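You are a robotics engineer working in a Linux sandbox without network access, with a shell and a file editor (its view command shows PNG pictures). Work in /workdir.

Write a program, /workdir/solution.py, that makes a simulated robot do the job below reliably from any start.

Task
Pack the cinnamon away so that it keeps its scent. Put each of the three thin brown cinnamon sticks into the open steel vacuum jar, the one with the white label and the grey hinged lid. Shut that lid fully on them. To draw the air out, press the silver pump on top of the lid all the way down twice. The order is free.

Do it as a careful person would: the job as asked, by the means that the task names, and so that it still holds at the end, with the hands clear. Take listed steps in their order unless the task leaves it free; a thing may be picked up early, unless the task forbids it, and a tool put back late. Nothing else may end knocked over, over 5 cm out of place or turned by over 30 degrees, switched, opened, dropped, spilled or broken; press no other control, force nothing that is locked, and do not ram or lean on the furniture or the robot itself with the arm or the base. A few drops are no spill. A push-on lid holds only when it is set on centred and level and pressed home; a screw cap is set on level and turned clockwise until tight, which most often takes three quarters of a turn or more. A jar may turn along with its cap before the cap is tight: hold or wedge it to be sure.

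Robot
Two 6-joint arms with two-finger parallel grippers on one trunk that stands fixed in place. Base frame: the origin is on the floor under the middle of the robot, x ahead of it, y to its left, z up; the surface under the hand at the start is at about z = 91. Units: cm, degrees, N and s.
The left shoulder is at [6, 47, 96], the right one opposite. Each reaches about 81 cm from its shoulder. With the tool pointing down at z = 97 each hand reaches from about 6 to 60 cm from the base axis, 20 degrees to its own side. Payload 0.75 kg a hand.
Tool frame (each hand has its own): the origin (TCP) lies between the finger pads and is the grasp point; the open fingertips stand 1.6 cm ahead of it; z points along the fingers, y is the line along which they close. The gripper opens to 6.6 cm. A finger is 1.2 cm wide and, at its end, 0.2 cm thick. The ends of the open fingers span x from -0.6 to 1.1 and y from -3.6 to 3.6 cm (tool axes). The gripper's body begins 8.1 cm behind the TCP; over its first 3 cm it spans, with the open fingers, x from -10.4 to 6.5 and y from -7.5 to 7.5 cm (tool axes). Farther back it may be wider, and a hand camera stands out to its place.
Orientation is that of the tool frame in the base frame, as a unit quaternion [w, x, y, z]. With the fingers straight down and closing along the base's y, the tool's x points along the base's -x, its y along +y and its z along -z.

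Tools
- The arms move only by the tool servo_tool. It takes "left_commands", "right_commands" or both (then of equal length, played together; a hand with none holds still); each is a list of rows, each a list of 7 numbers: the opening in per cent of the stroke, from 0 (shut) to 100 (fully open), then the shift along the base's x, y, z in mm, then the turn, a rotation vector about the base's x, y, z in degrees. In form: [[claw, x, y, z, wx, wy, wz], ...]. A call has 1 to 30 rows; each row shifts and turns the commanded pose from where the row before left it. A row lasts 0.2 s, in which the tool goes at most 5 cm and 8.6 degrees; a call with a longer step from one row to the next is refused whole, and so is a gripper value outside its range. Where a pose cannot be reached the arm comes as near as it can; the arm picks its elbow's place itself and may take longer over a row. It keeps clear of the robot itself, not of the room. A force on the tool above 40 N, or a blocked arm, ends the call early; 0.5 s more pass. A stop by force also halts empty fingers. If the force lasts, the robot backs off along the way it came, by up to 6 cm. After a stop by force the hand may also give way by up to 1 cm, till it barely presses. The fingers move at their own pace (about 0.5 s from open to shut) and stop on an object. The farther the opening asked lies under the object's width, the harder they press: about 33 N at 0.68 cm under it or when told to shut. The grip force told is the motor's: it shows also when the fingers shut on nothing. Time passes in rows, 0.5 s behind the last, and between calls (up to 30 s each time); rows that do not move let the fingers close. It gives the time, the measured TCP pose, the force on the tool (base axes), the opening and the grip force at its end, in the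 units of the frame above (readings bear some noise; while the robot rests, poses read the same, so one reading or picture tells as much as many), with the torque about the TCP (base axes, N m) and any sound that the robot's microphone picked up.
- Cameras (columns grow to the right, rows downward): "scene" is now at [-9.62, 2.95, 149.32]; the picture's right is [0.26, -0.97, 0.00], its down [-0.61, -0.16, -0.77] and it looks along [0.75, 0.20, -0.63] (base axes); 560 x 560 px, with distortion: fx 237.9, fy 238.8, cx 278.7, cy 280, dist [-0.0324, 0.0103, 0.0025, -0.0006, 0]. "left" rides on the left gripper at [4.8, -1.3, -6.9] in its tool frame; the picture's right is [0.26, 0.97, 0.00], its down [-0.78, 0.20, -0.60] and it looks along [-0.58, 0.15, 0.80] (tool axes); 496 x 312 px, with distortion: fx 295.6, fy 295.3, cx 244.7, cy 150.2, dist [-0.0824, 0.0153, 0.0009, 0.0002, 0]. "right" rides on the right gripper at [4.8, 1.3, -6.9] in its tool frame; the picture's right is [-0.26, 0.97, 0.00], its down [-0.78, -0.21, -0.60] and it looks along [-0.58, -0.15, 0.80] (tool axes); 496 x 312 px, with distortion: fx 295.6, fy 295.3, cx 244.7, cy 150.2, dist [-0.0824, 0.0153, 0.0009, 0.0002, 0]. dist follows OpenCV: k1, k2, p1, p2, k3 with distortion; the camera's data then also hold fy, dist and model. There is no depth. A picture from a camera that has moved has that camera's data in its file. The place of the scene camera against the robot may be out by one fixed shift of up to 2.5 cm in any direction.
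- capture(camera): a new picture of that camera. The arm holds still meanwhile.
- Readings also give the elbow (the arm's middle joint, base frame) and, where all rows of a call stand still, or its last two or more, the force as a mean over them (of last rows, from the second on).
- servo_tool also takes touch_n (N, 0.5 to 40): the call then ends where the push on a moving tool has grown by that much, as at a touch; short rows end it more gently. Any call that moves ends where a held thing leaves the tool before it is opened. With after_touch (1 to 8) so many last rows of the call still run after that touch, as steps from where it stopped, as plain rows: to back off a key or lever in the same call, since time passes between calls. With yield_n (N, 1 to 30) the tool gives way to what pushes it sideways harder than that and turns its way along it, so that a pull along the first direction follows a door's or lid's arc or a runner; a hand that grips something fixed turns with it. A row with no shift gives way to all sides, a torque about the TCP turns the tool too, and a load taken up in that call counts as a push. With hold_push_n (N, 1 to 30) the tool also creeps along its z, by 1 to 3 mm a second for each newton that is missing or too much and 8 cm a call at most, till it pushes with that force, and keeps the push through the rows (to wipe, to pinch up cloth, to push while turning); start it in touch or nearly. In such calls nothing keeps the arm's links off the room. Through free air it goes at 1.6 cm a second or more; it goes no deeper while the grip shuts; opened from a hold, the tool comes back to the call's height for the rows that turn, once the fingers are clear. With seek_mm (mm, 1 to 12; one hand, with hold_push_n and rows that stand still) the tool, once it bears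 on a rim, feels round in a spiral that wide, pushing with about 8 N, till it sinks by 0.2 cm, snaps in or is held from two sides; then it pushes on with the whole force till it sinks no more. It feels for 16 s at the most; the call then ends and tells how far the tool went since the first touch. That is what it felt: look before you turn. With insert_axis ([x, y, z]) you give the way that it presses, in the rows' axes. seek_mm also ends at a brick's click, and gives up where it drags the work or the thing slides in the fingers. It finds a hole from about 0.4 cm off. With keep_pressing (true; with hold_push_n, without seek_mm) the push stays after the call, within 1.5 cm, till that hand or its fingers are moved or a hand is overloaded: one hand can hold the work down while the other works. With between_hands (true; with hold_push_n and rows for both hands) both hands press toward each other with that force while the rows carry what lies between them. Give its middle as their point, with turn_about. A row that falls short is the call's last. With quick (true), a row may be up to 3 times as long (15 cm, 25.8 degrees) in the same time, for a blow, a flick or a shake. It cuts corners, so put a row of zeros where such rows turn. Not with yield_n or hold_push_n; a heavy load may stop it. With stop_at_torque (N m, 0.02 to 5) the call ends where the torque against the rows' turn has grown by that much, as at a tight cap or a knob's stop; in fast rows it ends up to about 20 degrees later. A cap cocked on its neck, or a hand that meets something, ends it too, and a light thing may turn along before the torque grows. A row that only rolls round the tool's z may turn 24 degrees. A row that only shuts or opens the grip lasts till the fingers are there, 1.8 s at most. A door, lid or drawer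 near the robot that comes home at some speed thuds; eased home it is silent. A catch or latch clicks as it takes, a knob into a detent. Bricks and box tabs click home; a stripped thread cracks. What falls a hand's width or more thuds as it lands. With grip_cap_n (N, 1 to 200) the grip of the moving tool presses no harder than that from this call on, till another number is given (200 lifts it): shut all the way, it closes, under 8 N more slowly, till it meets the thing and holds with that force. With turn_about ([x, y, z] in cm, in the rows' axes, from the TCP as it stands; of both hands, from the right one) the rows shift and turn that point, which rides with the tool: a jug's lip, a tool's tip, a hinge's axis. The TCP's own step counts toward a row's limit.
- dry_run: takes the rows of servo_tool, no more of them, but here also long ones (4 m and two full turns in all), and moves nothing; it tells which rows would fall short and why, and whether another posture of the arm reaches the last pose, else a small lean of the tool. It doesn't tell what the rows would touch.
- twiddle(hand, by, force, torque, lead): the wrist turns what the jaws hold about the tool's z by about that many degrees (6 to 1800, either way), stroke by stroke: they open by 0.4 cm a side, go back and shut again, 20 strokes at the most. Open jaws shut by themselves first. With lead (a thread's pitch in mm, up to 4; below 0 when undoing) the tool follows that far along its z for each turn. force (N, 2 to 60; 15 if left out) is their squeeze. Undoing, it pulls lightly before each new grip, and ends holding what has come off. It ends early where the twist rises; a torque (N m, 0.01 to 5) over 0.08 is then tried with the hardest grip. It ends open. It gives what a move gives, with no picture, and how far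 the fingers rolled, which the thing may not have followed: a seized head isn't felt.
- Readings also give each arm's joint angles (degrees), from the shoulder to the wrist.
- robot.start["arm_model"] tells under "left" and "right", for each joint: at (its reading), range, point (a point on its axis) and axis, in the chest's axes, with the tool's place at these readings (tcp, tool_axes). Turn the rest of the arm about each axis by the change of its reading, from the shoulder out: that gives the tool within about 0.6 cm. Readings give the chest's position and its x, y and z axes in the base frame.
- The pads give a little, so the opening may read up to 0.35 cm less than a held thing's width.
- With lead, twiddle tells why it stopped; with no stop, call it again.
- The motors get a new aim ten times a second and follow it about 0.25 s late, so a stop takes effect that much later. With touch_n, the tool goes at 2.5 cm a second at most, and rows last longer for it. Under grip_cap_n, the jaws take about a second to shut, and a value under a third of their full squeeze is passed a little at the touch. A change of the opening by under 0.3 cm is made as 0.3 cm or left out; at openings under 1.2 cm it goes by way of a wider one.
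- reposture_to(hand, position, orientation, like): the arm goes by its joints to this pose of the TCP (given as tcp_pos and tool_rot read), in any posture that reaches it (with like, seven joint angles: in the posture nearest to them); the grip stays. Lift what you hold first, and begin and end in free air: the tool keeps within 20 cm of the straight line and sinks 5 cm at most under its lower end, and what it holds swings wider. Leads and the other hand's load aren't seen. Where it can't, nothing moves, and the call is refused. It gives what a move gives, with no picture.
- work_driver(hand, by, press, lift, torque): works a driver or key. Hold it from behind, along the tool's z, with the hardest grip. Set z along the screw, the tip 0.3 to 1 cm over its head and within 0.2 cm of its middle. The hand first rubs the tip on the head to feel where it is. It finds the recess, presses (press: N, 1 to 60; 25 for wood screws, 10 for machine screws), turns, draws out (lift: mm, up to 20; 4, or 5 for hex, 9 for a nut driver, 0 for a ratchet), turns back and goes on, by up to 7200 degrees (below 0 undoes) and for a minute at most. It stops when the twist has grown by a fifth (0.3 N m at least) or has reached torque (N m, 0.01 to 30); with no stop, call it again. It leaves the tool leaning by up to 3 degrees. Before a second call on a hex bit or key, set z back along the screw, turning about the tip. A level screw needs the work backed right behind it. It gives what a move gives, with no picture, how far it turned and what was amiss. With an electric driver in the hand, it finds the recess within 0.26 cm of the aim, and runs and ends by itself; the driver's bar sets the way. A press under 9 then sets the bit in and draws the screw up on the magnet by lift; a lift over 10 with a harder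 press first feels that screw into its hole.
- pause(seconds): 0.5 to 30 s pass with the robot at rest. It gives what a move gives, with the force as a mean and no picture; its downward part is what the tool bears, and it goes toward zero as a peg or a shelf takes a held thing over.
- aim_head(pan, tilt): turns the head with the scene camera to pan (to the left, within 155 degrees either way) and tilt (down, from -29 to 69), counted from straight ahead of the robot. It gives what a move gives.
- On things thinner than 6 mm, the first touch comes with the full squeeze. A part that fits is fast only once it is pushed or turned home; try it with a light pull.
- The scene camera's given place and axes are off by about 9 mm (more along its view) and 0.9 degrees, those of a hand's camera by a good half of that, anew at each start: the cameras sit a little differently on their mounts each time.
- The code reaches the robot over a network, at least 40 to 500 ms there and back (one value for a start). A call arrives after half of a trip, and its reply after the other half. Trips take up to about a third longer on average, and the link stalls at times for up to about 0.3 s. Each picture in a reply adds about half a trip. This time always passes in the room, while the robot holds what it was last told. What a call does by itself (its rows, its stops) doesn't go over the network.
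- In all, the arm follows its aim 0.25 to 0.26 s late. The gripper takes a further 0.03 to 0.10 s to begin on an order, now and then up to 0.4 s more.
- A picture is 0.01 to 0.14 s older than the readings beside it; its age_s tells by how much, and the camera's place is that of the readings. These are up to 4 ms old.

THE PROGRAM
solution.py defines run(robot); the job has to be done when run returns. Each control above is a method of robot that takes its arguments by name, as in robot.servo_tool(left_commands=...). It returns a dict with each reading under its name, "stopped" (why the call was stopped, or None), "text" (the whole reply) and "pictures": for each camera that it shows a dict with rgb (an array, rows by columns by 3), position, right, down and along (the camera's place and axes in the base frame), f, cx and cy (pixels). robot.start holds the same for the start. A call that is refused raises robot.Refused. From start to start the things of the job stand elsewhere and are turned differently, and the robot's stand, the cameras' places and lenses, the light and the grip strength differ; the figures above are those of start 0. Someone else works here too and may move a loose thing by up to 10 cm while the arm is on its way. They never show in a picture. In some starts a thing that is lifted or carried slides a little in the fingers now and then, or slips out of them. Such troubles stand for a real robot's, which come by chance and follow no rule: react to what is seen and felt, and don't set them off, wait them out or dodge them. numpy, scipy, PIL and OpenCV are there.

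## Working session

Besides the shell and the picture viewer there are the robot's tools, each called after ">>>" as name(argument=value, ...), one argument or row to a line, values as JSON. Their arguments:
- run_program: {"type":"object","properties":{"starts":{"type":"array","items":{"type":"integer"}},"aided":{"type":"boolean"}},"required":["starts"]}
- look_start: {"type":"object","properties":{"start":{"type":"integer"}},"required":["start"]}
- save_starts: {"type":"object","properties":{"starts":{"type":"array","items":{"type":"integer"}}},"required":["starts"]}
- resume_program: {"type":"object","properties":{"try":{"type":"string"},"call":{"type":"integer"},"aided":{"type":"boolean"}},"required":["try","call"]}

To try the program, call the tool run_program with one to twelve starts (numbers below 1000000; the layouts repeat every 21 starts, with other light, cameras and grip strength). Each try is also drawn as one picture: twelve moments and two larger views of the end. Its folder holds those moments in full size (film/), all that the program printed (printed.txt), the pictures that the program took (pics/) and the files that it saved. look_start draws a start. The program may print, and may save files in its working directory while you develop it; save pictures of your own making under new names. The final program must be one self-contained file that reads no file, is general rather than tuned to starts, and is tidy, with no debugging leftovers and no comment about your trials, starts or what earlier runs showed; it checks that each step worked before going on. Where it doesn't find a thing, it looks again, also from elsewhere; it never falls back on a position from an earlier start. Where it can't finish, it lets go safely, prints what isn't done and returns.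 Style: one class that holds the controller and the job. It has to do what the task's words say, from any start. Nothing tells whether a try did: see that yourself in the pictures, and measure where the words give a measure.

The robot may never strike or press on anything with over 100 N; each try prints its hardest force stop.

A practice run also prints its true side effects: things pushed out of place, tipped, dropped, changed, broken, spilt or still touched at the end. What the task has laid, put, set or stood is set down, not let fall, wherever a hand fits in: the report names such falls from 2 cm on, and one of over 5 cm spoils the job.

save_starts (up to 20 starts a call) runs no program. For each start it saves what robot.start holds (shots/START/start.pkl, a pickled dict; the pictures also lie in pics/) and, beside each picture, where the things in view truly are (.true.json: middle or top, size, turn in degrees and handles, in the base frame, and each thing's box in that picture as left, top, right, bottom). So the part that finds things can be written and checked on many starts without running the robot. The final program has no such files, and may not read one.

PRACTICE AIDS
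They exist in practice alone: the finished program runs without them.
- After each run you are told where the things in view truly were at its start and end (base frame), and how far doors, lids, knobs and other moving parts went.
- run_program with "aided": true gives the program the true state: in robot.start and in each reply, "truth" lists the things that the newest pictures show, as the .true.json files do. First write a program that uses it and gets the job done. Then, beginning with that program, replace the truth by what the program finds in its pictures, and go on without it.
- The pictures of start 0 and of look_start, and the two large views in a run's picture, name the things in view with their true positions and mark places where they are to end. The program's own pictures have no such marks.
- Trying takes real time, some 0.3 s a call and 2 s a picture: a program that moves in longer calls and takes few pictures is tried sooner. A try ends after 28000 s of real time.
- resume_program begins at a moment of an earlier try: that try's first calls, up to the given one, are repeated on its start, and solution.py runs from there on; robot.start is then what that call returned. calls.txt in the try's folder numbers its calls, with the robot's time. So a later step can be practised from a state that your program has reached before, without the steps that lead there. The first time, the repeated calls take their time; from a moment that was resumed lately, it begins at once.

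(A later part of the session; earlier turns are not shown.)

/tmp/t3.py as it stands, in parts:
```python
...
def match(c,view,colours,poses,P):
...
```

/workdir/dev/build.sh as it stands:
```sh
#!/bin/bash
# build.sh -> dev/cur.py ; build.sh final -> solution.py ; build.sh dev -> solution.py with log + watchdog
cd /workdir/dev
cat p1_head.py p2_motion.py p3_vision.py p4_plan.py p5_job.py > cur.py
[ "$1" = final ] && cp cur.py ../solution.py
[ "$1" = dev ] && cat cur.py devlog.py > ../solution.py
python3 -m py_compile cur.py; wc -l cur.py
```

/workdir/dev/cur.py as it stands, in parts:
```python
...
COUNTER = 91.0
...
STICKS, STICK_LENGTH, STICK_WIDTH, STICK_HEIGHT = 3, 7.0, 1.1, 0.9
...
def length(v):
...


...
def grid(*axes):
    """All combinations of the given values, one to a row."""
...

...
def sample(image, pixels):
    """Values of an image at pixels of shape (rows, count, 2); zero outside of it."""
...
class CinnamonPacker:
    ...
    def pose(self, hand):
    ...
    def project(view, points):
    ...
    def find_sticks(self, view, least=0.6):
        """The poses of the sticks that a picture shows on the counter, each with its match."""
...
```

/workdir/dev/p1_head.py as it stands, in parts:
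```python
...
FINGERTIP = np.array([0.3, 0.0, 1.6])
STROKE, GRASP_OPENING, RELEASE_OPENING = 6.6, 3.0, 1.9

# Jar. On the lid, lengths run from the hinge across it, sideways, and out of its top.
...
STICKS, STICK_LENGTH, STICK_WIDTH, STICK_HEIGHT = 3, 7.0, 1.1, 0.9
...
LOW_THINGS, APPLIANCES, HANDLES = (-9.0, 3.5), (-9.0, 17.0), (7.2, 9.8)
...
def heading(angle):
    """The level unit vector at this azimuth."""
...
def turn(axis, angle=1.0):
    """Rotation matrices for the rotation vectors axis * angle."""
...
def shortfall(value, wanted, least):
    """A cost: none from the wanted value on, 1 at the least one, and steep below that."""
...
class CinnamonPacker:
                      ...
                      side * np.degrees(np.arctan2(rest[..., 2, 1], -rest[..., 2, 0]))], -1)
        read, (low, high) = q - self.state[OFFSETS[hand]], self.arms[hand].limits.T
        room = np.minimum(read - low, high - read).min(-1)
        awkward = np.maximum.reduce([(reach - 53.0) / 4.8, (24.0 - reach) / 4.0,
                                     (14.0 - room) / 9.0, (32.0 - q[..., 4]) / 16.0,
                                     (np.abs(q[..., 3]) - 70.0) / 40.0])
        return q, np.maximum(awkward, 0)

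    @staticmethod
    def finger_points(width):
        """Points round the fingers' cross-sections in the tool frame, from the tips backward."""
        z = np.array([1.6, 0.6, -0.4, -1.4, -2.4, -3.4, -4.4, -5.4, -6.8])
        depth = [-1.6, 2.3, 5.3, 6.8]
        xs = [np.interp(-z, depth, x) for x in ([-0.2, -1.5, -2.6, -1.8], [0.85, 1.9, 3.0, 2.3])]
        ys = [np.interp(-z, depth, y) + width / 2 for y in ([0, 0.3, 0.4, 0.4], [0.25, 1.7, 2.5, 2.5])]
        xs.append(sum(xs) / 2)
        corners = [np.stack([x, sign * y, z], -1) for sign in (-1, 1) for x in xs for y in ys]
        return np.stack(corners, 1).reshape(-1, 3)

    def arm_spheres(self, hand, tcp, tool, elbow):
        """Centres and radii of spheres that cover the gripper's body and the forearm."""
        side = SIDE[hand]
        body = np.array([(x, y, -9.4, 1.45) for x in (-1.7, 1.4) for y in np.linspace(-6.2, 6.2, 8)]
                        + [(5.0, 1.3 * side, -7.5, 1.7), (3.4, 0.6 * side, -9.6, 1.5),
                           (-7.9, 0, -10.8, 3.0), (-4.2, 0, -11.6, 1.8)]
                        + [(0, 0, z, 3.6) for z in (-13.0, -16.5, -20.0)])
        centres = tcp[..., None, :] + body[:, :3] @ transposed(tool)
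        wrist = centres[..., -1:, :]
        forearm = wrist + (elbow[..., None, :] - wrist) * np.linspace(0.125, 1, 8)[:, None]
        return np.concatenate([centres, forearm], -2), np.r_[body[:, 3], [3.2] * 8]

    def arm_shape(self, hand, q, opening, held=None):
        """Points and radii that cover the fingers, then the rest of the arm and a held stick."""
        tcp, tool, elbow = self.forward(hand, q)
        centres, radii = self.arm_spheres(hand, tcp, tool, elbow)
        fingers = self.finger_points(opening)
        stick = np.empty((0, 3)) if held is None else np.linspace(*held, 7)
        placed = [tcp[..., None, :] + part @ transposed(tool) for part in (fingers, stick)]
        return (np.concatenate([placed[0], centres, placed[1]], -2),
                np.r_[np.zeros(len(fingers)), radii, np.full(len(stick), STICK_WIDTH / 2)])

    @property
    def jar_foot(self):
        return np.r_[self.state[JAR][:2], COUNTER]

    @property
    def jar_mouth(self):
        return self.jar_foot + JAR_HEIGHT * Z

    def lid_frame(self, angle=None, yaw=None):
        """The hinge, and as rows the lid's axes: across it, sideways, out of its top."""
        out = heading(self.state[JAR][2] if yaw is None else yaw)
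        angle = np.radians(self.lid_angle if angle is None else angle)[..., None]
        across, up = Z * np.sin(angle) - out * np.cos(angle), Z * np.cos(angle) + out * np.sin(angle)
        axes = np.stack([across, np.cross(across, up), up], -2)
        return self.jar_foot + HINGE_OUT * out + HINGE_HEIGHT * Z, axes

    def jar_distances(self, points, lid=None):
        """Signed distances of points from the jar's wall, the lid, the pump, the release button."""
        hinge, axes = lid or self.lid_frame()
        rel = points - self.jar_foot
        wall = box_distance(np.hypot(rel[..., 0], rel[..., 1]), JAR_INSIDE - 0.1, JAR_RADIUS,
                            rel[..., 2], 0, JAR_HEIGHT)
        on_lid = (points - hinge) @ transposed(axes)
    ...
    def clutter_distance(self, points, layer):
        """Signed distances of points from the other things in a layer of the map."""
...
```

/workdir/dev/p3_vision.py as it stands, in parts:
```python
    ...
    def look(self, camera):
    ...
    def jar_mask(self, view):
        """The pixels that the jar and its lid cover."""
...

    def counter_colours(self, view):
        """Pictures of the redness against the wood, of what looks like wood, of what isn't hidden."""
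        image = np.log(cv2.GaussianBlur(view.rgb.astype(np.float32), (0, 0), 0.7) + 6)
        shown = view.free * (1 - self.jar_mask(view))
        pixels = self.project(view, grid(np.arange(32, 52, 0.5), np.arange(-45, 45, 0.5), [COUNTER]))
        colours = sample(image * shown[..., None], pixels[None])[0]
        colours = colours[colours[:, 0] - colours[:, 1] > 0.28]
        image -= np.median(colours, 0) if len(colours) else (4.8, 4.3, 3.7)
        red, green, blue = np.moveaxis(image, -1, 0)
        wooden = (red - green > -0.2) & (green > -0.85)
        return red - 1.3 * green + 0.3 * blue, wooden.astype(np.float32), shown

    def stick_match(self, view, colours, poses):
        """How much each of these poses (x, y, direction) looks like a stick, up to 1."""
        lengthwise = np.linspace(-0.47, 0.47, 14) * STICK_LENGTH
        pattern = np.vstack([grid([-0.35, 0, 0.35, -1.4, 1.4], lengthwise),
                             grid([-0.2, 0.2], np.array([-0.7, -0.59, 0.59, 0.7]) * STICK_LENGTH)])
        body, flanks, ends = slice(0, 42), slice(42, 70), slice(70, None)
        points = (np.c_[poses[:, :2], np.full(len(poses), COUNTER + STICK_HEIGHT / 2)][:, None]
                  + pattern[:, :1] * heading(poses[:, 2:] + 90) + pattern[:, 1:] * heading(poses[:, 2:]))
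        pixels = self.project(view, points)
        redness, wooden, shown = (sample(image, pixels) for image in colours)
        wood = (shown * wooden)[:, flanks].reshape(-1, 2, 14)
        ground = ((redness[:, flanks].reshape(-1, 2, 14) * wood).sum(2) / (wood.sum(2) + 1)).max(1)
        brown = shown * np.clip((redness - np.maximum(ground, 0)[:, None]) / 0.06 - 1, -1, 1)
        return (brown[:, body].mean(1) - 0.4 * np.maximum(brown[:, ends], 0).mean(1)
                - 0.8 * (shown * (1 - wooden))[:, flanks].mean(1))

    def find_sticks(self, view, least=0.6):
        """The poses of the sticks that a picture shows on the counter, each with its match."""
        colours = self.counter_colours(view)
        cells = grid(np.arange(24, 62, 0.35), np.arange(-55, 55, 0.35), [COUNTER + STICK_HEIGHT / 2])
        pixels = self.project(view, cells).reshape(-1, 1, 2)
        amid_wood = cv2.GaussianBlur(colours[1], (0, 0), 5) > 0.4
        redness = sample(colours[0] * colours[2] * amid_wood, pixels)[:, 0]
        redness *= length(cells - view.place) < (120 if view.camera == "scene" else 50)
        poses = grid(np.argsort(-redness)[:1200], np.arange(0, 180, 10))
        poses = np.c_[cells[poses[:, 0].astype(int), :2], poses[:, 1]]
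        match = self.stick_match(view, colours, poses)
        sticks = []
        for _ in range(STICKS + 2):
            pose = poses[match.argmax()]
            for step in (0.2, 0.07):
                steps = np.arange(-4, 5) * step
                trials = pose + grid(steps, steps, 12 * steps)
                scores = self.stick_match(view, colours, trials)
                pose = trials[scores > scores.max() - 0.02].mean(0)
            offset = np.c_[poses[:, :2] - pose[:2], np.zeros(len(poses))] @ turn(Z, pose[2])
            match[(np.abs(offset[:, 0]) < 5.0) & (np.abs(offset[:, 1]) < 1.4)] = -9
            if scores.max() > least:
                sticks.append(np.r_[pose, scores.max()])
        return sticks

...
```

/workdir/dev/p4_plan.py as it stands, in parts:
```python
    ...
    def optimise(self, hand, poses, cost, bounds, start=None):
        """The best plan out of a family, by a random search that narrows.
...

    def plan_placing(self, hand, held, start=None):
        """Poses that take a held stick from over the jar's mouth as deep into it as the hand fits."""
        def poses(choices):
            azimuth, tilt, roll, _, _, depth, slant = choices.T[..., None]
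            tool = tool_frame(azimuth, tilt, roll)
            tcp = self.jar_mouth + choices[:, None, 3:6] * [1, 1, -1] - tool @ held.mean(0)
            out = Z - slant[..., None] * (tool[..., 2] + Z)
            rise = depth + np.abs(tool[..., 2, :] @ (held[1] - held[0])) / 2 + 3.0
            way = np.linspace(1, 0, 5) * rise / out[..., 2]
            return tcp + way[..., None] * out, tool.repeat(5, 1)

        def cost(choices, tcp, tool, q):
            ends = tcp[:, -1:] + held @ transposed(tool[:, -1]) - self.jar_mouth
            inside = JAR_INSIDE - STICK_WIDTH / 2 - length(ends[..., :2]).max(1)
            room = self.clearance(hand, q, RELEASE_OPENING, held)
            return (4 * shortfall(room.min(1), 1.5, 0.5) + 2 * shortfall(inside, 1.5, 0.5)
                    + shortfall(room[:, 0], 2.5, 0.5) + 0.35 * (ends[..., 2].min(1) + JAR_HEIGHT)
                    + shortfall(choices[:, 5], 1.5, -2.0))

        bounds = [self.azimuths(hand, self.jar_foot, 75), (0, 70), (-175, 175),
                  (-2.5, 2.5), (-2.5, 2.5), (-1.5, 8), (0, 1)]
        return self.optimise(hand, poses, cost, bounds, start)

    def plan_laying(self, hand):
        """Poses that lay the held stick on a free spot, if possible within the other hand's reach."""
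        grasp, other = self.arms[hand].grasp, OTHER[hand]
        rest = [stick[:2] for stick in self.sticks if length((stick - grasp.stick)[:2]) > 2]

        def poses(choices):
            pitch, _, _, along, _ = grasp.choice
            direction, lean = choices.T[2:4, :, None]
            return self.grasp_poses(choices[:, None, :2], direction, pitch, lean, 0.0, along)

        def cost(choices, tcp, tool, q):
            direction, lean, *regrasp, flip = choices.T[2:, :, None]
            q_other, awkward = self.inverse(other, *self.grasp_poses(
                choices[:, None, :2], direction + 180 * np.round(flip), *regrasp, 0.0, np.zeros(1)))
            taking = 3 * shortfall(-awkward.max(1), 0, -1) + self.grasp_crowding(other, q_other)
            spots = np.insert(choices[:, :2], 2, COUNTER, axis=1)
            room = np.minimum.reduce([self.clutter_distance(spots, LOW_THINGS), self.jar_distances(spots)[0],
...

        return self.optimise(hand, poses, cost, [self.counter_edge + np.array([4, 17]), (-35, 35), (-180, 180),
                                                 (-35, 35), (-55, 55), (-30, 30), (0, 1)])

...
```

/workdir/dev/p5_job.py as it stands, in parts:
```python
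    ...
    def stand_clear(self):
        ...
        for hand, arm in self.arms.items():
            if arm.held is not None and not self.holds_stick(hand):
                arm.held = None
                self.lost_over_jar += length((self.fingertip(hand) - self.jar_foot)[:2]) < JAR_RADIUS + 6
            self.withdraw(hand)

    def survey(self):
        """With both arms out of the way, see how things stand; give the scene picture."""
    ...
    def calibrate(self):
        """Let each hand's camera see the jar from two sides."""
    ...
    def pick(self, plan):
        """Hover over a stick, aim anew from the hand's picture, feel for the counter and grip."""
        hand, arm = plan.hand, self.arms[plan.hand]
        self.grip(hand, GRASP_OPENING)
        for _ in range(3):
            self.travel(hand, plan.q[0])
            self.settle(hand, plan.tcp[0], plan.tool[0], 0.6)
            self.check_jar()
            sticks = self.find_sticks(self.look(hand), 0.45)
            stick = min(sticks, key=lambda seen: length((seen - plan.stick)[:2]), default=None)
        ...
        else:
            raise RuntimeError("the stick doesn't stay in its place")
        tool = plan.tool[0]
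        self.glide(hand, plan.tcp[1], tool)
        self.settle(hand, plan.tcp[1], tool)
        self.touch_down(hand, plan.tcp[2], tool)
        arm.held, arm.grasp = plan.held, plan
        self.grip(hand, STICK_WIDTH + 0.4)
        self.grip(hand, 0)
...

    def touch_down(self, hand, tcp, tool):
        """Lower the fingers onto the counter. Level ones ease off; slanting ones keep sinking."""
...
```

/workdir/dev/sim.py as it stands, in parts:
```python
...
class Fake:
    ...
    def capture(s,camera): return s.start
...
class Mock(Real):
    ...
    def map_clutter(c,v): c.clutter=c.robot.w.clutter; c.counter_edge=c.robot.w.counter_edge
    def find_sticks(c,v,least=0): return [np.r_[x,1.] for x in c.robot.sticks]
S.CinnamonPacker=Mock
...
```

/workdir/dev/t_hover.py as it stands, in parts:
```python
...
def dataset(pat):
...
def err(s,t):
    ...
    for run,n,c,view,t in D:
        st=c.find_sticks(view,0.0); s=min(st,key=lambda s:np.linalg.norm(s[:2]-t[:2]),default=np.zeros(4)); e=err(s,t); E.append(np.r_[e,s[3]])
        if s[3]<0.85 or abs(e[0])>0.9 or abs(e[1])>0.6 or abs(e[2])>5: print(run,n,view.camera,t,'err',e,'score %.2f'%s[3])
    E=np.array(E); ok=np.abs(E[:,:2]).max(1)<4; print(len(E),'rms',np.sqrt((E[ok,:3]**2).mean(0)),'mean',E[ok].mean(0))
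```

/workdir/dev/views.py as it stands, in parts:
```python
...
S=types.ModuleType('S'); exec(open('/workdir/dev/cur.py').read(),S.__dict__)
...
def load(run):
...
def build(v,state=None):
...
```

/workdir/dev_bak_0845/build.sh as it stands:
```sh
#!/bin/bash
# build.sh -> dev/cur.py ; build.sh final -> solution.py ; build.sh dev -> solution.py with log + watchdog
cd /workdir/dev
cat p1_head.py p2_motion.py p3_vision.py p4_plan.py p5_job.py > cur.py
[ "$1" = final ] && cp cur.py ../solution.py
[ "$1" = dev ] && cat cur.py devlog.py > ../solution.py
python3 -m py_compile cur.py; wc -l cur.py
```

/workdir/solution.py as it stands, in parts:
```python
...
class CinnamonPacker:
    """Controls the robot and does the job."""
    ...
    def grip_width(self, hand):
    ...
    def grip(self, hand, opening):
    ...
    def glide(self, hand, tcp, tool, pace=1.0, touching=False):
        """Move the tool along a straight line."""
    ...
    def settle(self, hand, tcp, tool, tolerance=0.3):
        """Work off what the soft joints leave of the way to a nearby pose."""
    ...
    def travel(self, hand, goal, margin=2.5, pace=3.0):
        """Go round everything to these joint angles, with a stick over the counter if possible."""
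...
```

View /workdir/dev/m.png

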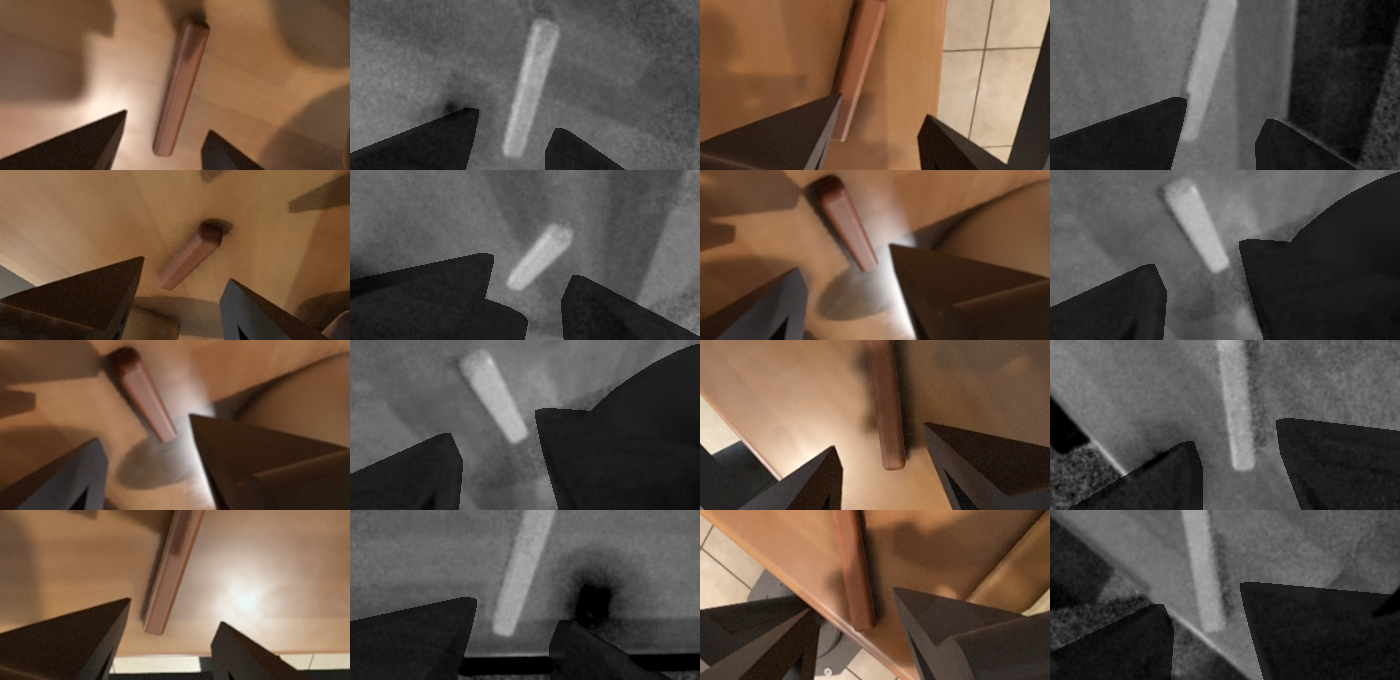

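```bash
cd /workdir; cat dev/data.py | head -30; cat > dev/t_sticks.py <<'E'
"""scene / search / hover stick detection against truth, from run logs"""
import sys; sys.path.insert(0,'/workdir/dev')
from t_hover import *
def views(pat,kind,every=1):
    out=[]
    for d in sorted(glob.glob(f'/workdir/runs/{pat}_start*')):
        run=os.path.basename(d)
        try: V=load(run)
        except Exception: continue
        L=open(d+'/log.txt').read()
        ms=[m for m in re.finditer(r'find_sticks <(\w+)#(\d+)> (\S+)',L) if (m.group(1)=='scene')==(kind=='scene') and m.group(3)=='->']
        for m in ms[:4 if kind=='scene' else 9:every]:
            v=V[int(m.group(2))]; c,view=build(v)
            T=[np.r_[t['centre'][:2],t['yaw']+90.] for t in v['truth'] or [] if 'cinnamon' in t['name'] and t['centre'][2]<91.7]
            out.append((run,int(m.group(2)),c,view,T))
    return out
def evaluate(D,verbose=True):
    pos=[];neg=[];E=[]
    for run,n,c,view,T in D:
        st=c.find_sticks(view,-9); used=set()
        for t in T:
            i=min(range(len(st)),key=lambda i:np.linalg.norm(st[i][:2]-t[:2]))
            ok=np.linalg.norm(st[i][:2]-t[:2])<3; pos.append((round(st[i][3],2) if ok else -1,run,n,t.round().tolist()))
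            if ok: used.add(i); E.append(err(st[i],t))
        neg+=[(round(s[3],2),run,n,s[:2].round().tolist()) for i,s in enumerate(st) if i not in used]
    pos.sort(); neg.sort(reverse=True); E=np.array(E)
    print(len(pos),'low',[float(p[0]) for p in pos[:12]],'\n neg',[float(p[0]) for p in neg[:12]],'rms',np.sqrt((E**2).mean(0)))
    if verbose: print(*pos[:5],*neg[:5],sep='\n')
if __name__=='__main__': evaluate(views(sys.argv[1],sys.argv[2]))
E
cat > /tmp/t4.py <<'E'
import sys; sys.path.insert(0,'/workdir/dev')
from t_sticks import *
D=views('01[01]',sys.argv[1]); print(len(D))
evaluate(D,False)
C=S.CinnamonPacker; old=C.counter_colours
def mk(k,e):
    def cc(self,view):
        red,wood,shown=old(self,view)
        R,G,B=np.moveaxis(cv2.GaussianBlur(view.rgb.astype(np.float32),(0,0),0.7),-1,0)
        f=((R-G)-(G-B))/(np.abs(R-B)+e)
        px=self.project(view,S.grid(np.arange(32,52,.5),np.arange(-45,45,.5),[91.]))
        w=S.sample(wood*shown,px[None])[0]>.9
        f-=np.median(S.sample(f,px[None])[0][w]) if w.any() else 0
        return f*k,wood,shown
    return cc
for k,e in ((1,25),(1.4,25)):
    C.counter_colours=mk(k,e); print(k,e); evaluate(D,k==1)
E
export OMP_NUM_THREADS=1; timeout 570 python3 /tmp/t4.py scene > /tmp/o1.txt 2>&1 & timeout 570 python3 /tmp/t4.py hand > /tmp/o2.txt 2>&1; wait; cat /tmp/o1.txt /tmp/o2.txt
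```

```text
import json,glob,cv2,pickle,numpy as np,os
def loadpic(f):
    d=json.load(open(f[:-4]+'.json'));d={k:(np.array(v) if isinstance(v,list) else v) for k,v in d.items()}
    d['rgb']=cv2.imread(f)[...,::-1].copy(); d['file']=f; return d
def truth(n):
    n%=21; th={}
    for m in (n,n+21):
        for f in glob.glob(f'/workdir/shots/{m}/pics/*.true.json'):
            for t in json.load(open(f))['things']: th[(t['name'],tuple(t['centre']))]=t
    th=list(th.values()); j=[t for t in th if t['name']=='vacuum jar'][0]; l=[t for t in th if t['name']=='vacuum jar lid'][0]
    d=np.array(l['handles'][0][:2])-j['centre'][:2]
    return dict(jar=np.array([*j['centre'][:2],np.degrees(np.arctan2(d[1],d[0])),110.]),sticks=[np.array([*t['centre'][:2],(t['yaw']+90)%180]) for t in th if 'cinn' in t['name']],things=th)
def montage(T,cols,name='/workdir/dev/m.png'):
    T=list(T)
    while len(T)%cols: T.append(T[0]*0)
    cv2.imwrite(name,np.vstack([np.hstack(T[i:i+cols]) for i in range(0,len(T),cols)])[...,::-1])
def scatter(x,y,t,name):
    im=np.full((400,500,3),255,np.uint8); f=lambda v,a,n:(20+(v-a.min())/(np.ptp(a)+1e-9)*(n-40))
    for a,ax in((x,0),(y,1)):
        for g in np.arange(np.ceil(a.min()*10),a.max()*10)/10:
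            if ax==0: u=int(f(g,x,500)); cv2.line(im,(u,0),(u,400),(220,)*3); cv2.putText(im,'%.1f'%g,(u,395),0,.35,(0,0,0))
            else: u=400-int(f(g,y,400)); cv2.line(im,(0,u),(500,u),(220,)*3); cv2.putText(im,'%.1f'%g,(0,u),0,.35,(0,0,0))
    for a,b,k in zip(f(x,x,500),400-f(y,y,400),t): cv2.circle(im,(int(a),int(b)),2,(0,160,0) if k else (255,0,0),-1)
    cv2.putText(im,name,(40,14),0,.5,(0,0,255)); return im
93
151 low [-0.05, 0.26, 0.28, 0.31, 0.32, 0.33, 0.33, 0.6, 0.7, 0.7, 0.74, 0.79] 
 neg [0.55, 0.54, 0.52, 0.47, 0.46, 0.46, 0.46, 0.45, 0.45, 0.45, 0.44, 0.41] rms [0.55 0.69 7.68]
1 25
151 low [-0.17, 0.08, 0.09, 0.1, 0.11, 0.13, 0.14, 0.15, 0.22, 0.22, 0.22, 0.23] 
 neg [0.29, 0.28, 0.28, 0.28, 0.28, 0.28, 0.27, 0.26, 0.26, 0.25, 0.25, 0.25] rms [0.52 0.7  6.9 ]
(np.float64(-0.17), '010_start24', 18, [45.0, -18.0, 99.0])
(np.float64(0.08), '011_start36', 12, [50.0, 23.0, 244.0])
(np.float64(0.09), '011_start36', 24, [50.0, 23.0, 244.0])
(np.float64(0.1), '010_start24', 24, [45.0, -18.0, 99.0])
(np.float64(0.11), '011_start36', 18, [50.0, 23.0, 244.0])
(np.float64(0.29), '010_start25', 24, [54.0, -7.0])
(np.float64(0.28), '011_start25', 27, [53.0, -7.0])
(np.float64(0.28), '011_start25', 24, [53.0, -6.0])
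(np.float64(0.28), '011_start25', 18, [54.0, -7.0])
(np.float64(0.28), '011_start25', 12, [54.0, -7.0])
1.4 25
151 low [-0.04, 0.25, 0.25, 0.26, 0.3, 0.31, 0.33, 0.51, 0.52, 0.55, 0.64, 0.64] 
 neg [0.33, 0.32, 0.32, 0.31, 0.31, 0.31, 0.31, 0.31, 0.3, 0.3, 0.29, 0.29] rms [0.53 0.69 8.12]
28
28 low [-1.0, -1.0, -1.0, -1.0, -1.0, -1.0, -1.0, -1.0, -1.0, -1.0, -1.0, 0.04] 
 neg [0.31, 0.3, 0.29, 0.26, 0.25, 0.23, 0.22, 0.22, 0.22, 0.2, 0.19, 0.18] rms [ 1.21  0.67 22.03]
1 25
28 low [-1.0, -1.0, -1.0, -1.0, -1.0, -1.0, -1.0, -1.0, -1.0, -1.0, -1.0, -1.0] 
 neg [0.36, 0.27, 0.27, 0.25, 0.24, 0.19, 0.17, 0.08, 0.04, 0.03, 0.01, 0.0] rms [ 0.92  0.87 11.23]
(-1, '010_start29', 28, [46.0, 4.0, 24.0])
(-1, '010_start29', 29, [46.0, 4.0, 24.0])
(-1, '010_start29', 30, [46.0, 4.0, 24.0])
(-1, '010_start29', 31, [46.0, 4.0, 24.0])
(-1, '010_start29', 34, [46.0, 4.0, 24.0])
(np.float64(0.36), '010_start29', 33, [49.0, 6.0])
(np.float64(0.27), '011_start33', 35, [34.0, -22.0])
(np.float64(0.27), '011_start25', 37, [54.0, -7.0])
(np.float64(0.25), '011_start25', 45, [54.0, -7.0])
(np.float64(0.24), '011_start25', 48, [54.0, -7.0])
1.4 25
28 low [-1.0, -1.0, -1.0, -1.0, -1.0, -1.0, -1.0, -1.0, -1.0, -1.0, -1.0, -1.0] 
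 neg [0.66, 0.57, 0.28, 0.26, 0.26, 0.25, 0.24, 0.18, 0.16, 0.13, 0.12, 0.12] rms [1.   0.69 1.98]
```

```bash
cd /workdir; cat > /tmp/t4.py <<'E'
import sys; sys.path.insert(0,'/workdir/dev')
from t_sticks import *
C=S.CinnamonPacker; old=C.counter_colours
def mk(k,e,mix=0,allwood=False):
    def cc(self,view):
        red,wood,shown=old(self,view)
        R,G,B=np.moveaxis(cv2.GaussianBlur(view.rgb.astype(np.float32),(0,0),0.7),-1,0)
        f=((R-G)-(G-B))/(np.abs(R-B)+e)
        px=self.project(view,S.grid(np.arange(32,52,.5),np.arange(-45,45,.5),[91.]))
        w=S.sample(wood*shown,px[None])[0]>.9
        f-=np.median(S.sample(f,px[None])[0][w]) if w.any() else 0
        return f*k+mix*red,np.ones_like(wood) if allwood else wood,shown
    return cc
if sys.argv[1]=='scene':
    D=views('01[01]','scene')
    for a in ((1.8,25),(2.4,25),(1.4,10),(0.9,25,.5)):
        C.counter_colours=mk(*a); print(a); evaluate(D,False)
else:
    D=dataset('01[01]')
    for a in ((1.0,25,0,True),(1.8,25,0,True)):
        C.counter_colours=mk(*a); E=[]; N=[]
        for run,n,c,view,t in D:
            st=c.find_sticks(view,-9); s=min(st,key=lambda s:np.linalg.norm(s[:2]-t[:2])); e=err(s,t); E.append(np.r_[e,s[3]])
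            N+=[x[3] for x in st if x is not s and np.linalg.norm(x[:2]-t[:2])<6]
            if s[3]<0.7 or abs(e[0])>1.2 or abs(e[2])>5: print('  ',run,n,view.camera,t,'err',e,'score %.2f'%s[3])
        E=np.array(E); print(a,'rms',np.sqrt((E[:,:3]**2).mean(0)),'mean',E.mean(0),'low',np.sort(E[:,3])[:6],'neg',np.sort(N)[-8:],flush=True)
E
export OMP_NUM_THREADS=1; timeout 570 python3 /tmp/t4.py scene > /tmp/o1.txt 2>&1 & timeout 570 python3 /tmp/t4.py hand > /tmp/o2.txt 2>&1; wait; cat /tmp/o1.txt; head -50 /tmp/o2.txt
```

```text
(1.8, 25)
151 low [-1.0, 0.04, 0.29, 0.34, 0.35, 0.36, 0.36, 0.79, 0.81, 0.81, 0.82, 0.82] 
 neg [0.62, 0.46, 0.45, 0.4, 0.4, 0.39, 0.37, 0.37, 0.36, 0.36, 0.35, 0.35] rms [0.55 0.66 7.87]
(2.4, 25)
151 low [-1.0, 0.12, 0.34, 0.35, 0.39, 0.41, 0.44, 0.84, 0.85, 0.86, 0.88, 0.89] 
 neg [0.75, 0.74, 0.67, 0.67, 0.64, 0.63, 0.61, 0.58, 0.57, 0.55, 0.54, 0.53] rms [0.55 0.65 8.06]
(1.4, 10)
151 low [-1.0, 0.02, 0.3, 0.33, 0.35, 0.35, 0.36, 0.81, 0.81, 0.81, 0.82, 0.83] 
 neg [0.55, 0.52, 0.49, 0.46, 0.46, 0.44, 0.43, 0.42, 0.42, 0.41, 0.41, 0.4] rms [0.55 0.66 8.01]
(0.9, 25, 0.5)
151 low [-1.0, 0.0, 0.29, 0.32, 0.32, 0.35, 0.35, 0.74, 0.81, 0.82, 0.83, 0.83] 
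 neg [0.35, 0.34, 0.34, 0.34, 0.33, 0.33, 0.33, 0.32, 0.32, 0.32, 0.32, 0.31] rms [0.55 0.65 7.5 ]
   010_start23 23 right [ 40.5 -19.1  22. ] err [ 0.14  1.34 -0.38] score 0.66
   010_start26 20 left [ 50.2  24.2 221. ] err [ 0.66  0.16 -1.82] score 0.44
   010_start26 26 right [43.2 -9.7 29. ] err [-0.59  0.   -2.91] score 0.65
   010_start27 16 left [ 37.7  24.8 114. ] err [-0.41  0.79  1.16] score 0.57
   010_start27 28 right [ 34.3   3.9 197. ] err [ 0.19  0.09 -0.12] score 0.68
   010_start35 26 right [ 42.5 -16.9 -29. ] err [-1.25  0.08 -0.22] score 0.77
   011_start36 20 right [38.  -4.7  6. ] err [-0.08  0.42  0.48] score 0.67
   011_start40 20 right [ 43.9 -14.2 194. ] err [ 0.09 -0.15 -0.14] score 0.66
(1.0, 25, 0, True) rms [0.45 0.52 1.32] mean [ 0.12 -0.05 -0.36  0.86] low [0.44 0.57 0.65 0.66 0.66 0.67] neg [0.27 0.27 0.27 0.28 0.28 0.29 0.3  0.38]
   010_start35 26 right [ 42.5 -16.9 -29. ] err [-1.26  0.06  0.22] score 0.79
   011_start33 14 left [ 33.4  27.9 -12. ] err [-0.62 -0.53 -8.86] score 0.85
(1.8, 25, 0, True) rms [0.46 0.51 1.66] mean [ 0.12 -0.06 -0.51  0.92] low [0.71 0.73 0.74 0.78 0.79 0.79] neg [0.43 0.43 0.43 0.45 0.45 0.46 0.46 0.49]
```

```bash
cd /workdir/dev; python3 - <<'E'
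def sub(f,a,b,n=1):
    s=open(f).read(); assert s.count(a)>=1,(f,a); s=s.replace(a,b); open(f,'w').write(s)
s=open('p3_vision.py').read()
i=s.index('    def counter_colours'); j=s.index('    def stick_match')
s=s[:i]+'''    def counter_colours(self, view):
        """Pictures of the redness against the wood, of what looks like wood, of what isn't hidden.

        Redness goes by the hue, which glare leaves alone, and by ratios, which shade leaves alone.
        """
        rgb = cv2.GaussianBlur(view.rgb.astype(np.float32), (0, 0), 0.7)
        image = np.dstack([np.log(rgb + 6), rgb @ [1, -2, 1] / (np.abs(rgb @ [1, 0, -1]) + 25)])
        shown = view.free * (1 - self.jar_mask(view))
        pixels = self.project(view, grid(np.arange(32, 52, 0.5), np.arange(-45, 45, 0.5), [COUNTER]))
        colours = sample(image * shown[..., None], pixels[None])[0]
        colours = colours[colours[:, 0] - colours[:, 1] > 0.28]
        image -= np.median(colours, 0) if len(colours) else (4.8, 4.3, 3.7, 0.1)
        red, green, blue, hue = np.moveaxis(image.astype(np.float32), -1, 0)
        wooden = (red - green > -0.2) & (green > -0.85)
        return 0.9 * hue + 0.5 * red - 0.65 * green + 0.15 * blue, wooden.astype(np.float32), shown

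'''+s[j:]
open('p3_vision.py','w').write(s)
sub('p3_vision.py','''    def find_sticks(self, view, least=0.6):
        """The poses of the sticks that a picture shows on the counter, each with its match."""
        colours = self.counter_colours(view)
        cells = grid(np.arange(24, 62, 0.35), np.arange(-55, 55, 0.35), [COUNTER + STICK_HEIGHT / 2])
''','''    def find_sticks(self, view, near=None, least=0.55):
        """The poses of the sticks that a picture shows on the counter, each with its match.

        They must lie amid wood, unless one is sought near a known pose.
        """
        colours = self.counter_colours(view)
        cells = grid(np.arange(24, 62, 0.35), np.arange(-55, 55, 0.35), [COUNTER + STICK_HEIGHT / 2])
        if near is not None:
            cells = cells[length(cells[:, :2] - near[:2]) < 4]
            colours[1].fill(1)
''')
sub('p5_job.py','self.find_sticks(self.look(hand), 0.45)','self.find_sticks(self.look(hand), plan.stick)')
sub('t_hover.py','c.find_sticks(view,0.0)','c.find_sticks(view,t+np.random.default_rng(n).normal(size=3)*.7,-9)')
sub('t_hover.py','s[3]<0.85 or abs(e[0])>0.9 or abs(e[1])>0.6 or abs(e[2])>5','s[3]<0.75 or abs(e[0])>1.1 or abs(e[2])>5')
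sub('t_hover.py',"E=np.array(E); ok","print('neg',np.sort(N)[-6:]); E=np.array(E); ok")
sub('t_hover.py',"; E=[]","; E=[]; N=[]")
sub('t_hover.py',"E.append(np.r_[e,s[3]])","E.append(np.r_[e,s[3]]); N+=[x[3] for x in st if np.abs(err(x,s))[1]>1]")
sub('t_sticks.py','c.find_sticks(view,-9)','c.find_sticks(view,None,-9)')
sub('sim.py','def find_sticks(c,v,least=0)','def find_sticks(c,v,near=None)')
E
./build.sh; cd ..; export OMP_NUM_THREADS=1; timeout 570 python3 dev/t_sticks.py '01[01]' scene > /tmp/o1.txt 2>&1 & timeout 570 python3 dev/t_hover.py '01[01]' > /tmp/o2.txt 2>&1; wait; cat /tmp/o1.txt; head -50 /tmp/o2.txt
```

```text
1274 cur.py
151 low [-1.0, 0.0, 0.29, 0.32, 0.32, 0.35, 0.35, 0.75, 0.81, 0.82, 0.83, 0.83] 
 neg [0.36, 0.35, 0.34, 0.34, 0.34, 0.33, 0.33, 0.33, 0.32, 0.32, 0.32, 0.32] rms [0.55 0.65 7.5 ]
(-1, '011_start33', 12, [47.0, -15.0, 100.0])
(np.float64(0.0), '010_start24', 18, [45.0, -18.0, 99.0])
(np.float64(0.29), '011_start33', 18, [47.0, -15.0, 100.0])
(np.float64(0.32), '010_start24', 24, [45.0, -18.0, 99.0])
(np.float64(0.32), '011_start33', 30, [47.0, -15.0, 100.0])
(np.float64(0.36), '010_start27', 14, [51.0, 3.0])
(np.float64(0.35), '011_start33', 24, [50.0, -50.0])
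(np.float64(0.34), '011_start39', 18, [54.0, -16.0])
(np.float64(0.34), '011_start25', 24, [53.0, -6.0])
(np.float64(0.34), '010_start22', 12, [53.0, -7.0])
010_start26 26 right [43.2 -9.7 29. ] err [-0.6  -0.03 -1.71] score 0.71
010_start35 26 right [ 42.5 -16.9 -29. ] err [-1.24  0.07 -0.32] score 0.79
011_start21 20 left [46.1 19.4 60. ] err [ -0.82  -0.07 -34.52] score 0.02
011_start28 20 left [45.7 22.8  3. ] err [ 0.02 -0.18  0.11] score 0.71
011_start40 20 right [ 43.9 -14.2 194. ] err [ 0.51 -0.12  0.89] score 0.74
neg [0.31 0.32 0.32 0.35 0.36 0.38]
79 rms [0.43 0.49 4.07] mean [ 0.08 -0.04 -0.78  0.9 ]
```

```bash
cd /workdir/dev; python3 - <<'E'
def sub(f,a,b,n=1):
    s=open(f).read(); assert s.count(a)>=1,(f,a); s=s.replace(a,b); open(f,'w').write(s)
sub('p1_head.py','''        ys = [np.interp(-z, depth, y) + width / 2 for y in ([0, 0.3, 0.4, 0.4], [0.25, 1.7, 2.5, 2.5])]
        xs.append(sum(xs) / 2)
        corners = [np.stack([x, sign * y, z], -1) for sign in (-1, 1) for x in xs for y in ys]
        return np.stack(corners, 1).reshape(-1, 3)
''','''        ys = [np.interp(-z, depth, y) for y in ([0.01, 0.3, 0.4, 0.4], [0.25, 1.7, 2.5, 2.5])]
        xs.append(sum(xs) / 2)
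        corners = [np.stack([x, sign * y, z], -1) for sign in (-1, 1) for x in xs for y in ys]
        shut = np.stack(corners, 1).reshape(-1, 3)
        return shut + np.multiply.outer(width, np.sign(shut) * Y / 2)
''')
sub('p1_head.py','np.zeros(len(fingers)), radii','np.zeros(fingers.shape[-2]), radii')
s=open('p4_plan.py').read()
i=s.index('    @staticmethod\n    def grasp_poses'); j=s.index('    def plan_placing')
s=s[:i]+'''    @staticmethod
    def grasp_poses(place, direction, pitch, lean):
        """Poses from hovering over a place down to where the fingers shut across a direction."""
        tool = turn(Z, direction) @ turn(X, lean) @ turn(Y, 180 + pitch)
        across = heading(direction + 90)
        aside = 0.8 * (tool[..., 2] * across).sum(-1, keepdims=True) * across
        tcp = np.insert(place, 2, COUNTER + STICK_HEIGHT / 2, axis=-1) + aside - tool @ (FINGERTIP - 0.3 * Z)
        return tcp - np.array([[4.0], [2.0], [0.0]]) * tool[..., 2], tool.repeat(3, 1)

    def grasp_crowding(self, hand, q, opening=GRASP_OPENING, caution=0.0):
        """The cost of how near grasp poses come to other things."""
        points, radii = self.arm_shape(hand, q, opening)
        jar, handles, appliances, low, counter = ((distance - radii).min((1, 2)) for distance in (
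            np.minimum.reduce(self.jar_distances(points)),
            *(self.clutter_distance(points, layer) for layer in (HANDLES, APPLIANCES, LOW_THINGS)),
            np.where(radii > 0, points[..., 2] - COUNTER, 99)))
        return (5 * shortfall(jar, 2.2 + caution, 0.5) + 5 * shortfall(handles, 2.0 + caution, 0.0)
                + 2 * shortfall(appliances, 2.0 + caution, -1.5) + shortfall(low, 1.0 + caution, -2.5)
                + 3 * shortfall(counter, 2.5, 1.0))

    def plan_grasp(self, hand, stick, caution, start=None):
        """The grasp of a stick that is most nearly upright and leaves room; with caution, more room.

        Fingers that are twisted against the stick open wider, and turn it into line as they shut.
        """
        def opening(twist):
            twist = np.radians(twist)
            return (GRASP_OPENING + FINGER_WIDTH * np.abs(np.sin(twist))) / np.cos(twist)

        def poses(choices):
            pitch, lean, twist, along, flip = choices.T[..., None]
            direction = stick[2] + 180 * np.round(flip)
            place = stick[:2] + along[..., None] * heading(direction)[..., :2]
            return self.grasp_poses(place, direction + twist, pitch, lean)

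        def cost(choices, tcp, tool, q):
            return (np.square(choices[:, :4] / [35, 9, 18, 1.3]).sum(1)
                    + self.grasp_crowding(hand, q, opening(choices[:, 2:3]), caution))

        bounds = [(-55, 55), (-MOST_LEAN, MOST_LEAN), (-48, 48), (-2.2, 2.2), (0, 1)]
        plan = self.optimise(hand, poses, cost, bounds, start)
        pitch, _, twist, along, _ = plan.choice
        ends = np.outer(np.array([-0.5, 0.5]) * STICK_LENGTH - along, X)
        plan.held = FINGERTIP - 0.3 * Z + ends @ turn(Y, 180 + pitch)
        plan.stick, plan.caution, plan.opening = stick, caution, opening(twist)
        return plan

'''+s[j:]
open('p4_plan.py','w').write(s)
sub('p4_plan.py','''            pitch, _, _, along, _ = grasp.choice
            direction, lean = choices.T[2:4, :, None]
            return self.grasp_poses(choices[:, None, :2], direction, pitch, lean, 0.0, along)
''','''            pitch, _, _, along, _ = grasp.choice
            direction, lean = choices.T[2:4, :, None]
            place = choices[:, None, :2] + along * heading(direction)[..., :2]
            return self.grasp_poses(place, direction, pitch, lean)
''')
sub('p4_plan.py',"*regrasp, 0.0, np.zeros(1)))","*regrasp))")
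sub('p4_plan.py',"(-35, 35), (-55, 55), (-30, 30), (0, 1)])","(-35, 35), (-55, 55), (-MOST_LEAN, MOST_LEAN), (0, 1)])")
sub('p1_head.py',"STROKE, GRASP_OPENING, RELEASE_OPENING = 6.6, 3.0, 1.9\n","FINGER_WIDTH, STROKE, GRASP_OPENING, RELEASE_OPENING = 1.2, 6.6, 3.0, 1.9\nMOST_LEAN = 20.0  # out of level, with which both fingers still get down beside a stick\n")
sub('t_grasp.py','p.q,3.0','p.q,p.opening')
E
./build.sh; export OMP_NUM_THREADS=1; (timeout 500 python3 t_grasp.py 0 11 > /tmp/g1.txt 2>&1 &  timeout 500 python3 t_grasp.py 11 21 > /tmp/g2.txt 2>&1; wait); cat /tmp/g1.txt /tmp/g2.txt
```

```text
1287 cur.py
0 [46. 19.] l 2.2 [-40.   0.  10.  -1.] h1.7 j8.3 place 2.3
1 [45. 15.] l 1.6 [ 35.   2. -12.   0.] h2.3 j2.1 place 2.7
2 
3 
4 [45. 13.] l 8.6 [-25. -20. -26.   1.] h1.5 j1.6 place 3.2
5 [ 43. -10.] r 2.5 [35. -7.  4.  0.] h10.1 j1.7 place 4.1
6 
7 
8 [46.  4.] l 4.2 [-43.  -7. -24.  -0.] h3.0 j1.8 place 4.2
9 
10 [ 47. -12.] r 2.2 [-35.   1.  17.  -0.] h1.9 j1.9 place 3.3
11 [43. -4.] r 1.8 [-20.   9.   7.   0.] h1.8 j1.8 place 3.8
12 [ 47. -15.] r 3.5 [ 34.   3. -22.   1.] h1.4 j2.9 place 2.3
13 
14 [ 42. -17.] r 1.9 [36.  1. -7.  0.] h2.0 j2.0 place 2.8
15 
16 
17 [ 46. -16.] r 4.4 [-32.  -7. -20.  -1.] h1.0 j6.6 place 2.5
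18 
19 [50. 19.] l 6.2 [-38. -13. -24.  -0.] h1.0 j4.3 place 3.4
20 [31. -8.] l 2.0 [36. -2. 15.  0.] h7.6 j2.0 place 3.8
```

```bash
cd /workdir; cat > dev/t_moved.py <<'E'
import sys,glob,pickle,numpy as np,os
for d in sorted(glob.glob(f'/workdir/runs/{sys.argv[1]}_start*')):
    try: V=pickle.load(open(d+'/views.pkl','rb'))
    except Exception: continue
    seen={}; out=[]
    for i,v in enumerate(V):
        for t in v['truth'] or []:
            p=np.array(t.get('centre',t.get('top',[0,0,0])))
            if t['name'] in('vacuum jar lid','vacuum jar pump','air release button') or ('cinn' in t['name'] and p[2]>91.7): continue
            L=seen.setdefault(t['name'],[])
            if not any(np.linalg.norm(p-q)<1 for q in L):
                L.append(p)
                if len(L)>{'cinnamon stick':3,'bread slice':2}.get(t['name'],1): out.append((i,t['name'],p.round(1).tolist()))
    print(os.path.basename(d),out[:4]) if out else None
E
python3 dev/t_moved.py '0[01][019]'; grep -n "" runs/011_start25/calls.txt | sed -n '66,84p' | cut -c1-120
```

```text
009_start12 [(15, 'cinnamon stick', [31.0, 47.5, 91.4])]
011_start25 [(27, 'cinnamon stick', [46.9, 11.2, 91.4]), (30, 'cinnamon stick', [47.6, 9.8, 91.4]), (36, 'cinnamon stick', [48.0, 8.2, 91.4]), (41, 'cinnamon stick', [48.1, 5.6, 91.4])]
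66:66 133.5 s servo_tool
67:67 134.6 s servo_tool
68:68 135.0 s capture
69:69 135.8 s capture
70:70 138.1 s servo_tool
71:71 140.0 s servo_tool
72:72 141.2 s servo_tool
73:73 142.4 s servo_tool
74:74 143.8 s servo_tool
75:75 145.0 s servo_tool
76:76 147.3 s servo_tool
77:77 151.3 s servo_tool
78:78 153.0 s servo_tool
79:79 153.3 s capture
80:80 156.8 s servo_tool
81:81 161.3 s servo_tool
82:82 161.7 s capture
83:83 162.6 s capture
84:84 164.9 s servo_tool
```

```bash
cd /workdir/dev; python3 - <<'E'
def sub(f,a,b,n=1):
    s=open(f).read(); assert s.count(a)>=1,(f,a); s=s.replace(a,b); open(f,'w').write(s)
sub('p5_job.py','''        self.grip(hand, GRASP_OPENING)
        for _ in range(3):
            self.travel(hand, plan.q[0])''','''        for _ in range(3):
            self.grip(hand, plan.opening)
            self.travel(hand, plan.q[0])''')
sub('p5_job.py','''        tool = plan.tool[0]
        self.glide(hand, plan.tcp[1], tool)
        self.settle(hand, plan.tcp[1], tool)
        self.touch_down(hand, plan.tcp[2], tool)
        arm.held, arm.grasp''','''        tool = plan.tool[0]
        self.grip(hand, plan.opening)
        self.glide(hand, plan.tcp[1], tool)
        self.settle(hand, plan.tcp[1], tool)
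        self.touch_down(hand, plan.tcp[2], tool)
        arm.held, arm.grasp''')
sub('p5_job.py','''            arm.held = None
            self.grip(hand, GRASP_OPENING)
        self.glide(hand, plan.tcp[0], tool)
        if not''','''            arm.held = None
            self.grip(hand, plan.opening)
        self.glide(hand, plan.tcp[0], tool)
        if not''')
E
cat > exp_grasp.py <<'E'

TRIALS=[(0,0,30),(25,0,45),(-35,0,35),(0,20,0),(-25,-20,-26),(-25,-20,26),(-25,-14,-35),(-38,-13,-24),(0,-24,0),(-25,-10,-45),(-35,-16,0),(20,16,30)]
def _work(self):
    self.calibrate(); sticks=self.find_sticks(self.survey())
    def room(s):
        p=np.r_[s[:2],91.]
        return min(self.clutter_distance(p,LOW_THINGS),self.jar_distances(p)[0]-4,s[0]-self.counter_edge,*(length((s-o)[:2])-3 for o in sticks if o is not s))
    stick=max(sticks,key=room); hand='left' if stick[1]>0 else 'right'; opt=self.optimise; print('stick',stick,room(stick))
    for tr in TRIALS:
        try:
            best=None
            for sg in ((1,1,1),(-1,1,-1),(1,-1,-1),(-1,-1,1)):
                b=[(v*k-.01,v*k+.01) for v,k in zip(tr,sg)]+[(-.3,.3),(0,1)]
                self.optimise=lambda h,p,c,bounds,start=None,b=b: opt(h,p,c,b if len(bounds)==5 else bounds,start)
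                plan=self.plan_grasp(hand,stick,0)
                if best is None or plan.cost<best[0].cost: best=plan,self.optimise
            plan,self.optimise=best
            if plan.cost>=100: print(tr,'infeasible'); continue
            try: self.pick(plan); ok=True
            except RuntimeError as e: ok=str(e)
            w=self.grip_width(hand); T=[t for t in self.robot.capture(camera=hand)['truth'] if 'cinn' in t['name']]
            tcp,tool=self.pose(hand); t=min(T,key=lambda t:length(np.array(t['centre'])-tcp)); arm=self.arms[hand]
            print(plan.choice[:3].round(),ok,'w',w,'in tool',(np.array(t['centre'])-tcp)@tool,'plan',plan.held.mean(0),'yaw err %.0f'%((t['yaw']+90-plan.stick[2]-plan.choice[2]+90)%180-90))
            if arm.held is not None:
                g=arm.grasp; self.glide(hand,g.tcp[1],g.tool[0]); self.touch_down(hand,g.tcp[2],g.tool[0]); arm.held=None; self.grip(hand,3.0); self.glide(hand,g.tcp[0],g.tool[0])
            T=[t for t in self.robot.capture(camera=hand)['truth'] if 'cinn' in t['name']]; t=min(T,key=lambda t:length(np.array(t['centre'])[:2]-stick[:2]))
            stick=np.r_[t['centre'][:2],t['yaw']+90,1]
        except RuntimeError as e: print(tr,'ERR',e)
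CinnamonPacker.work=_work
E
./build.sh dev; cat exp_grasp.py >> ../solution.py; cd ..; python3 -m py_compile solution.py
```

```text
1288 cur.py
```

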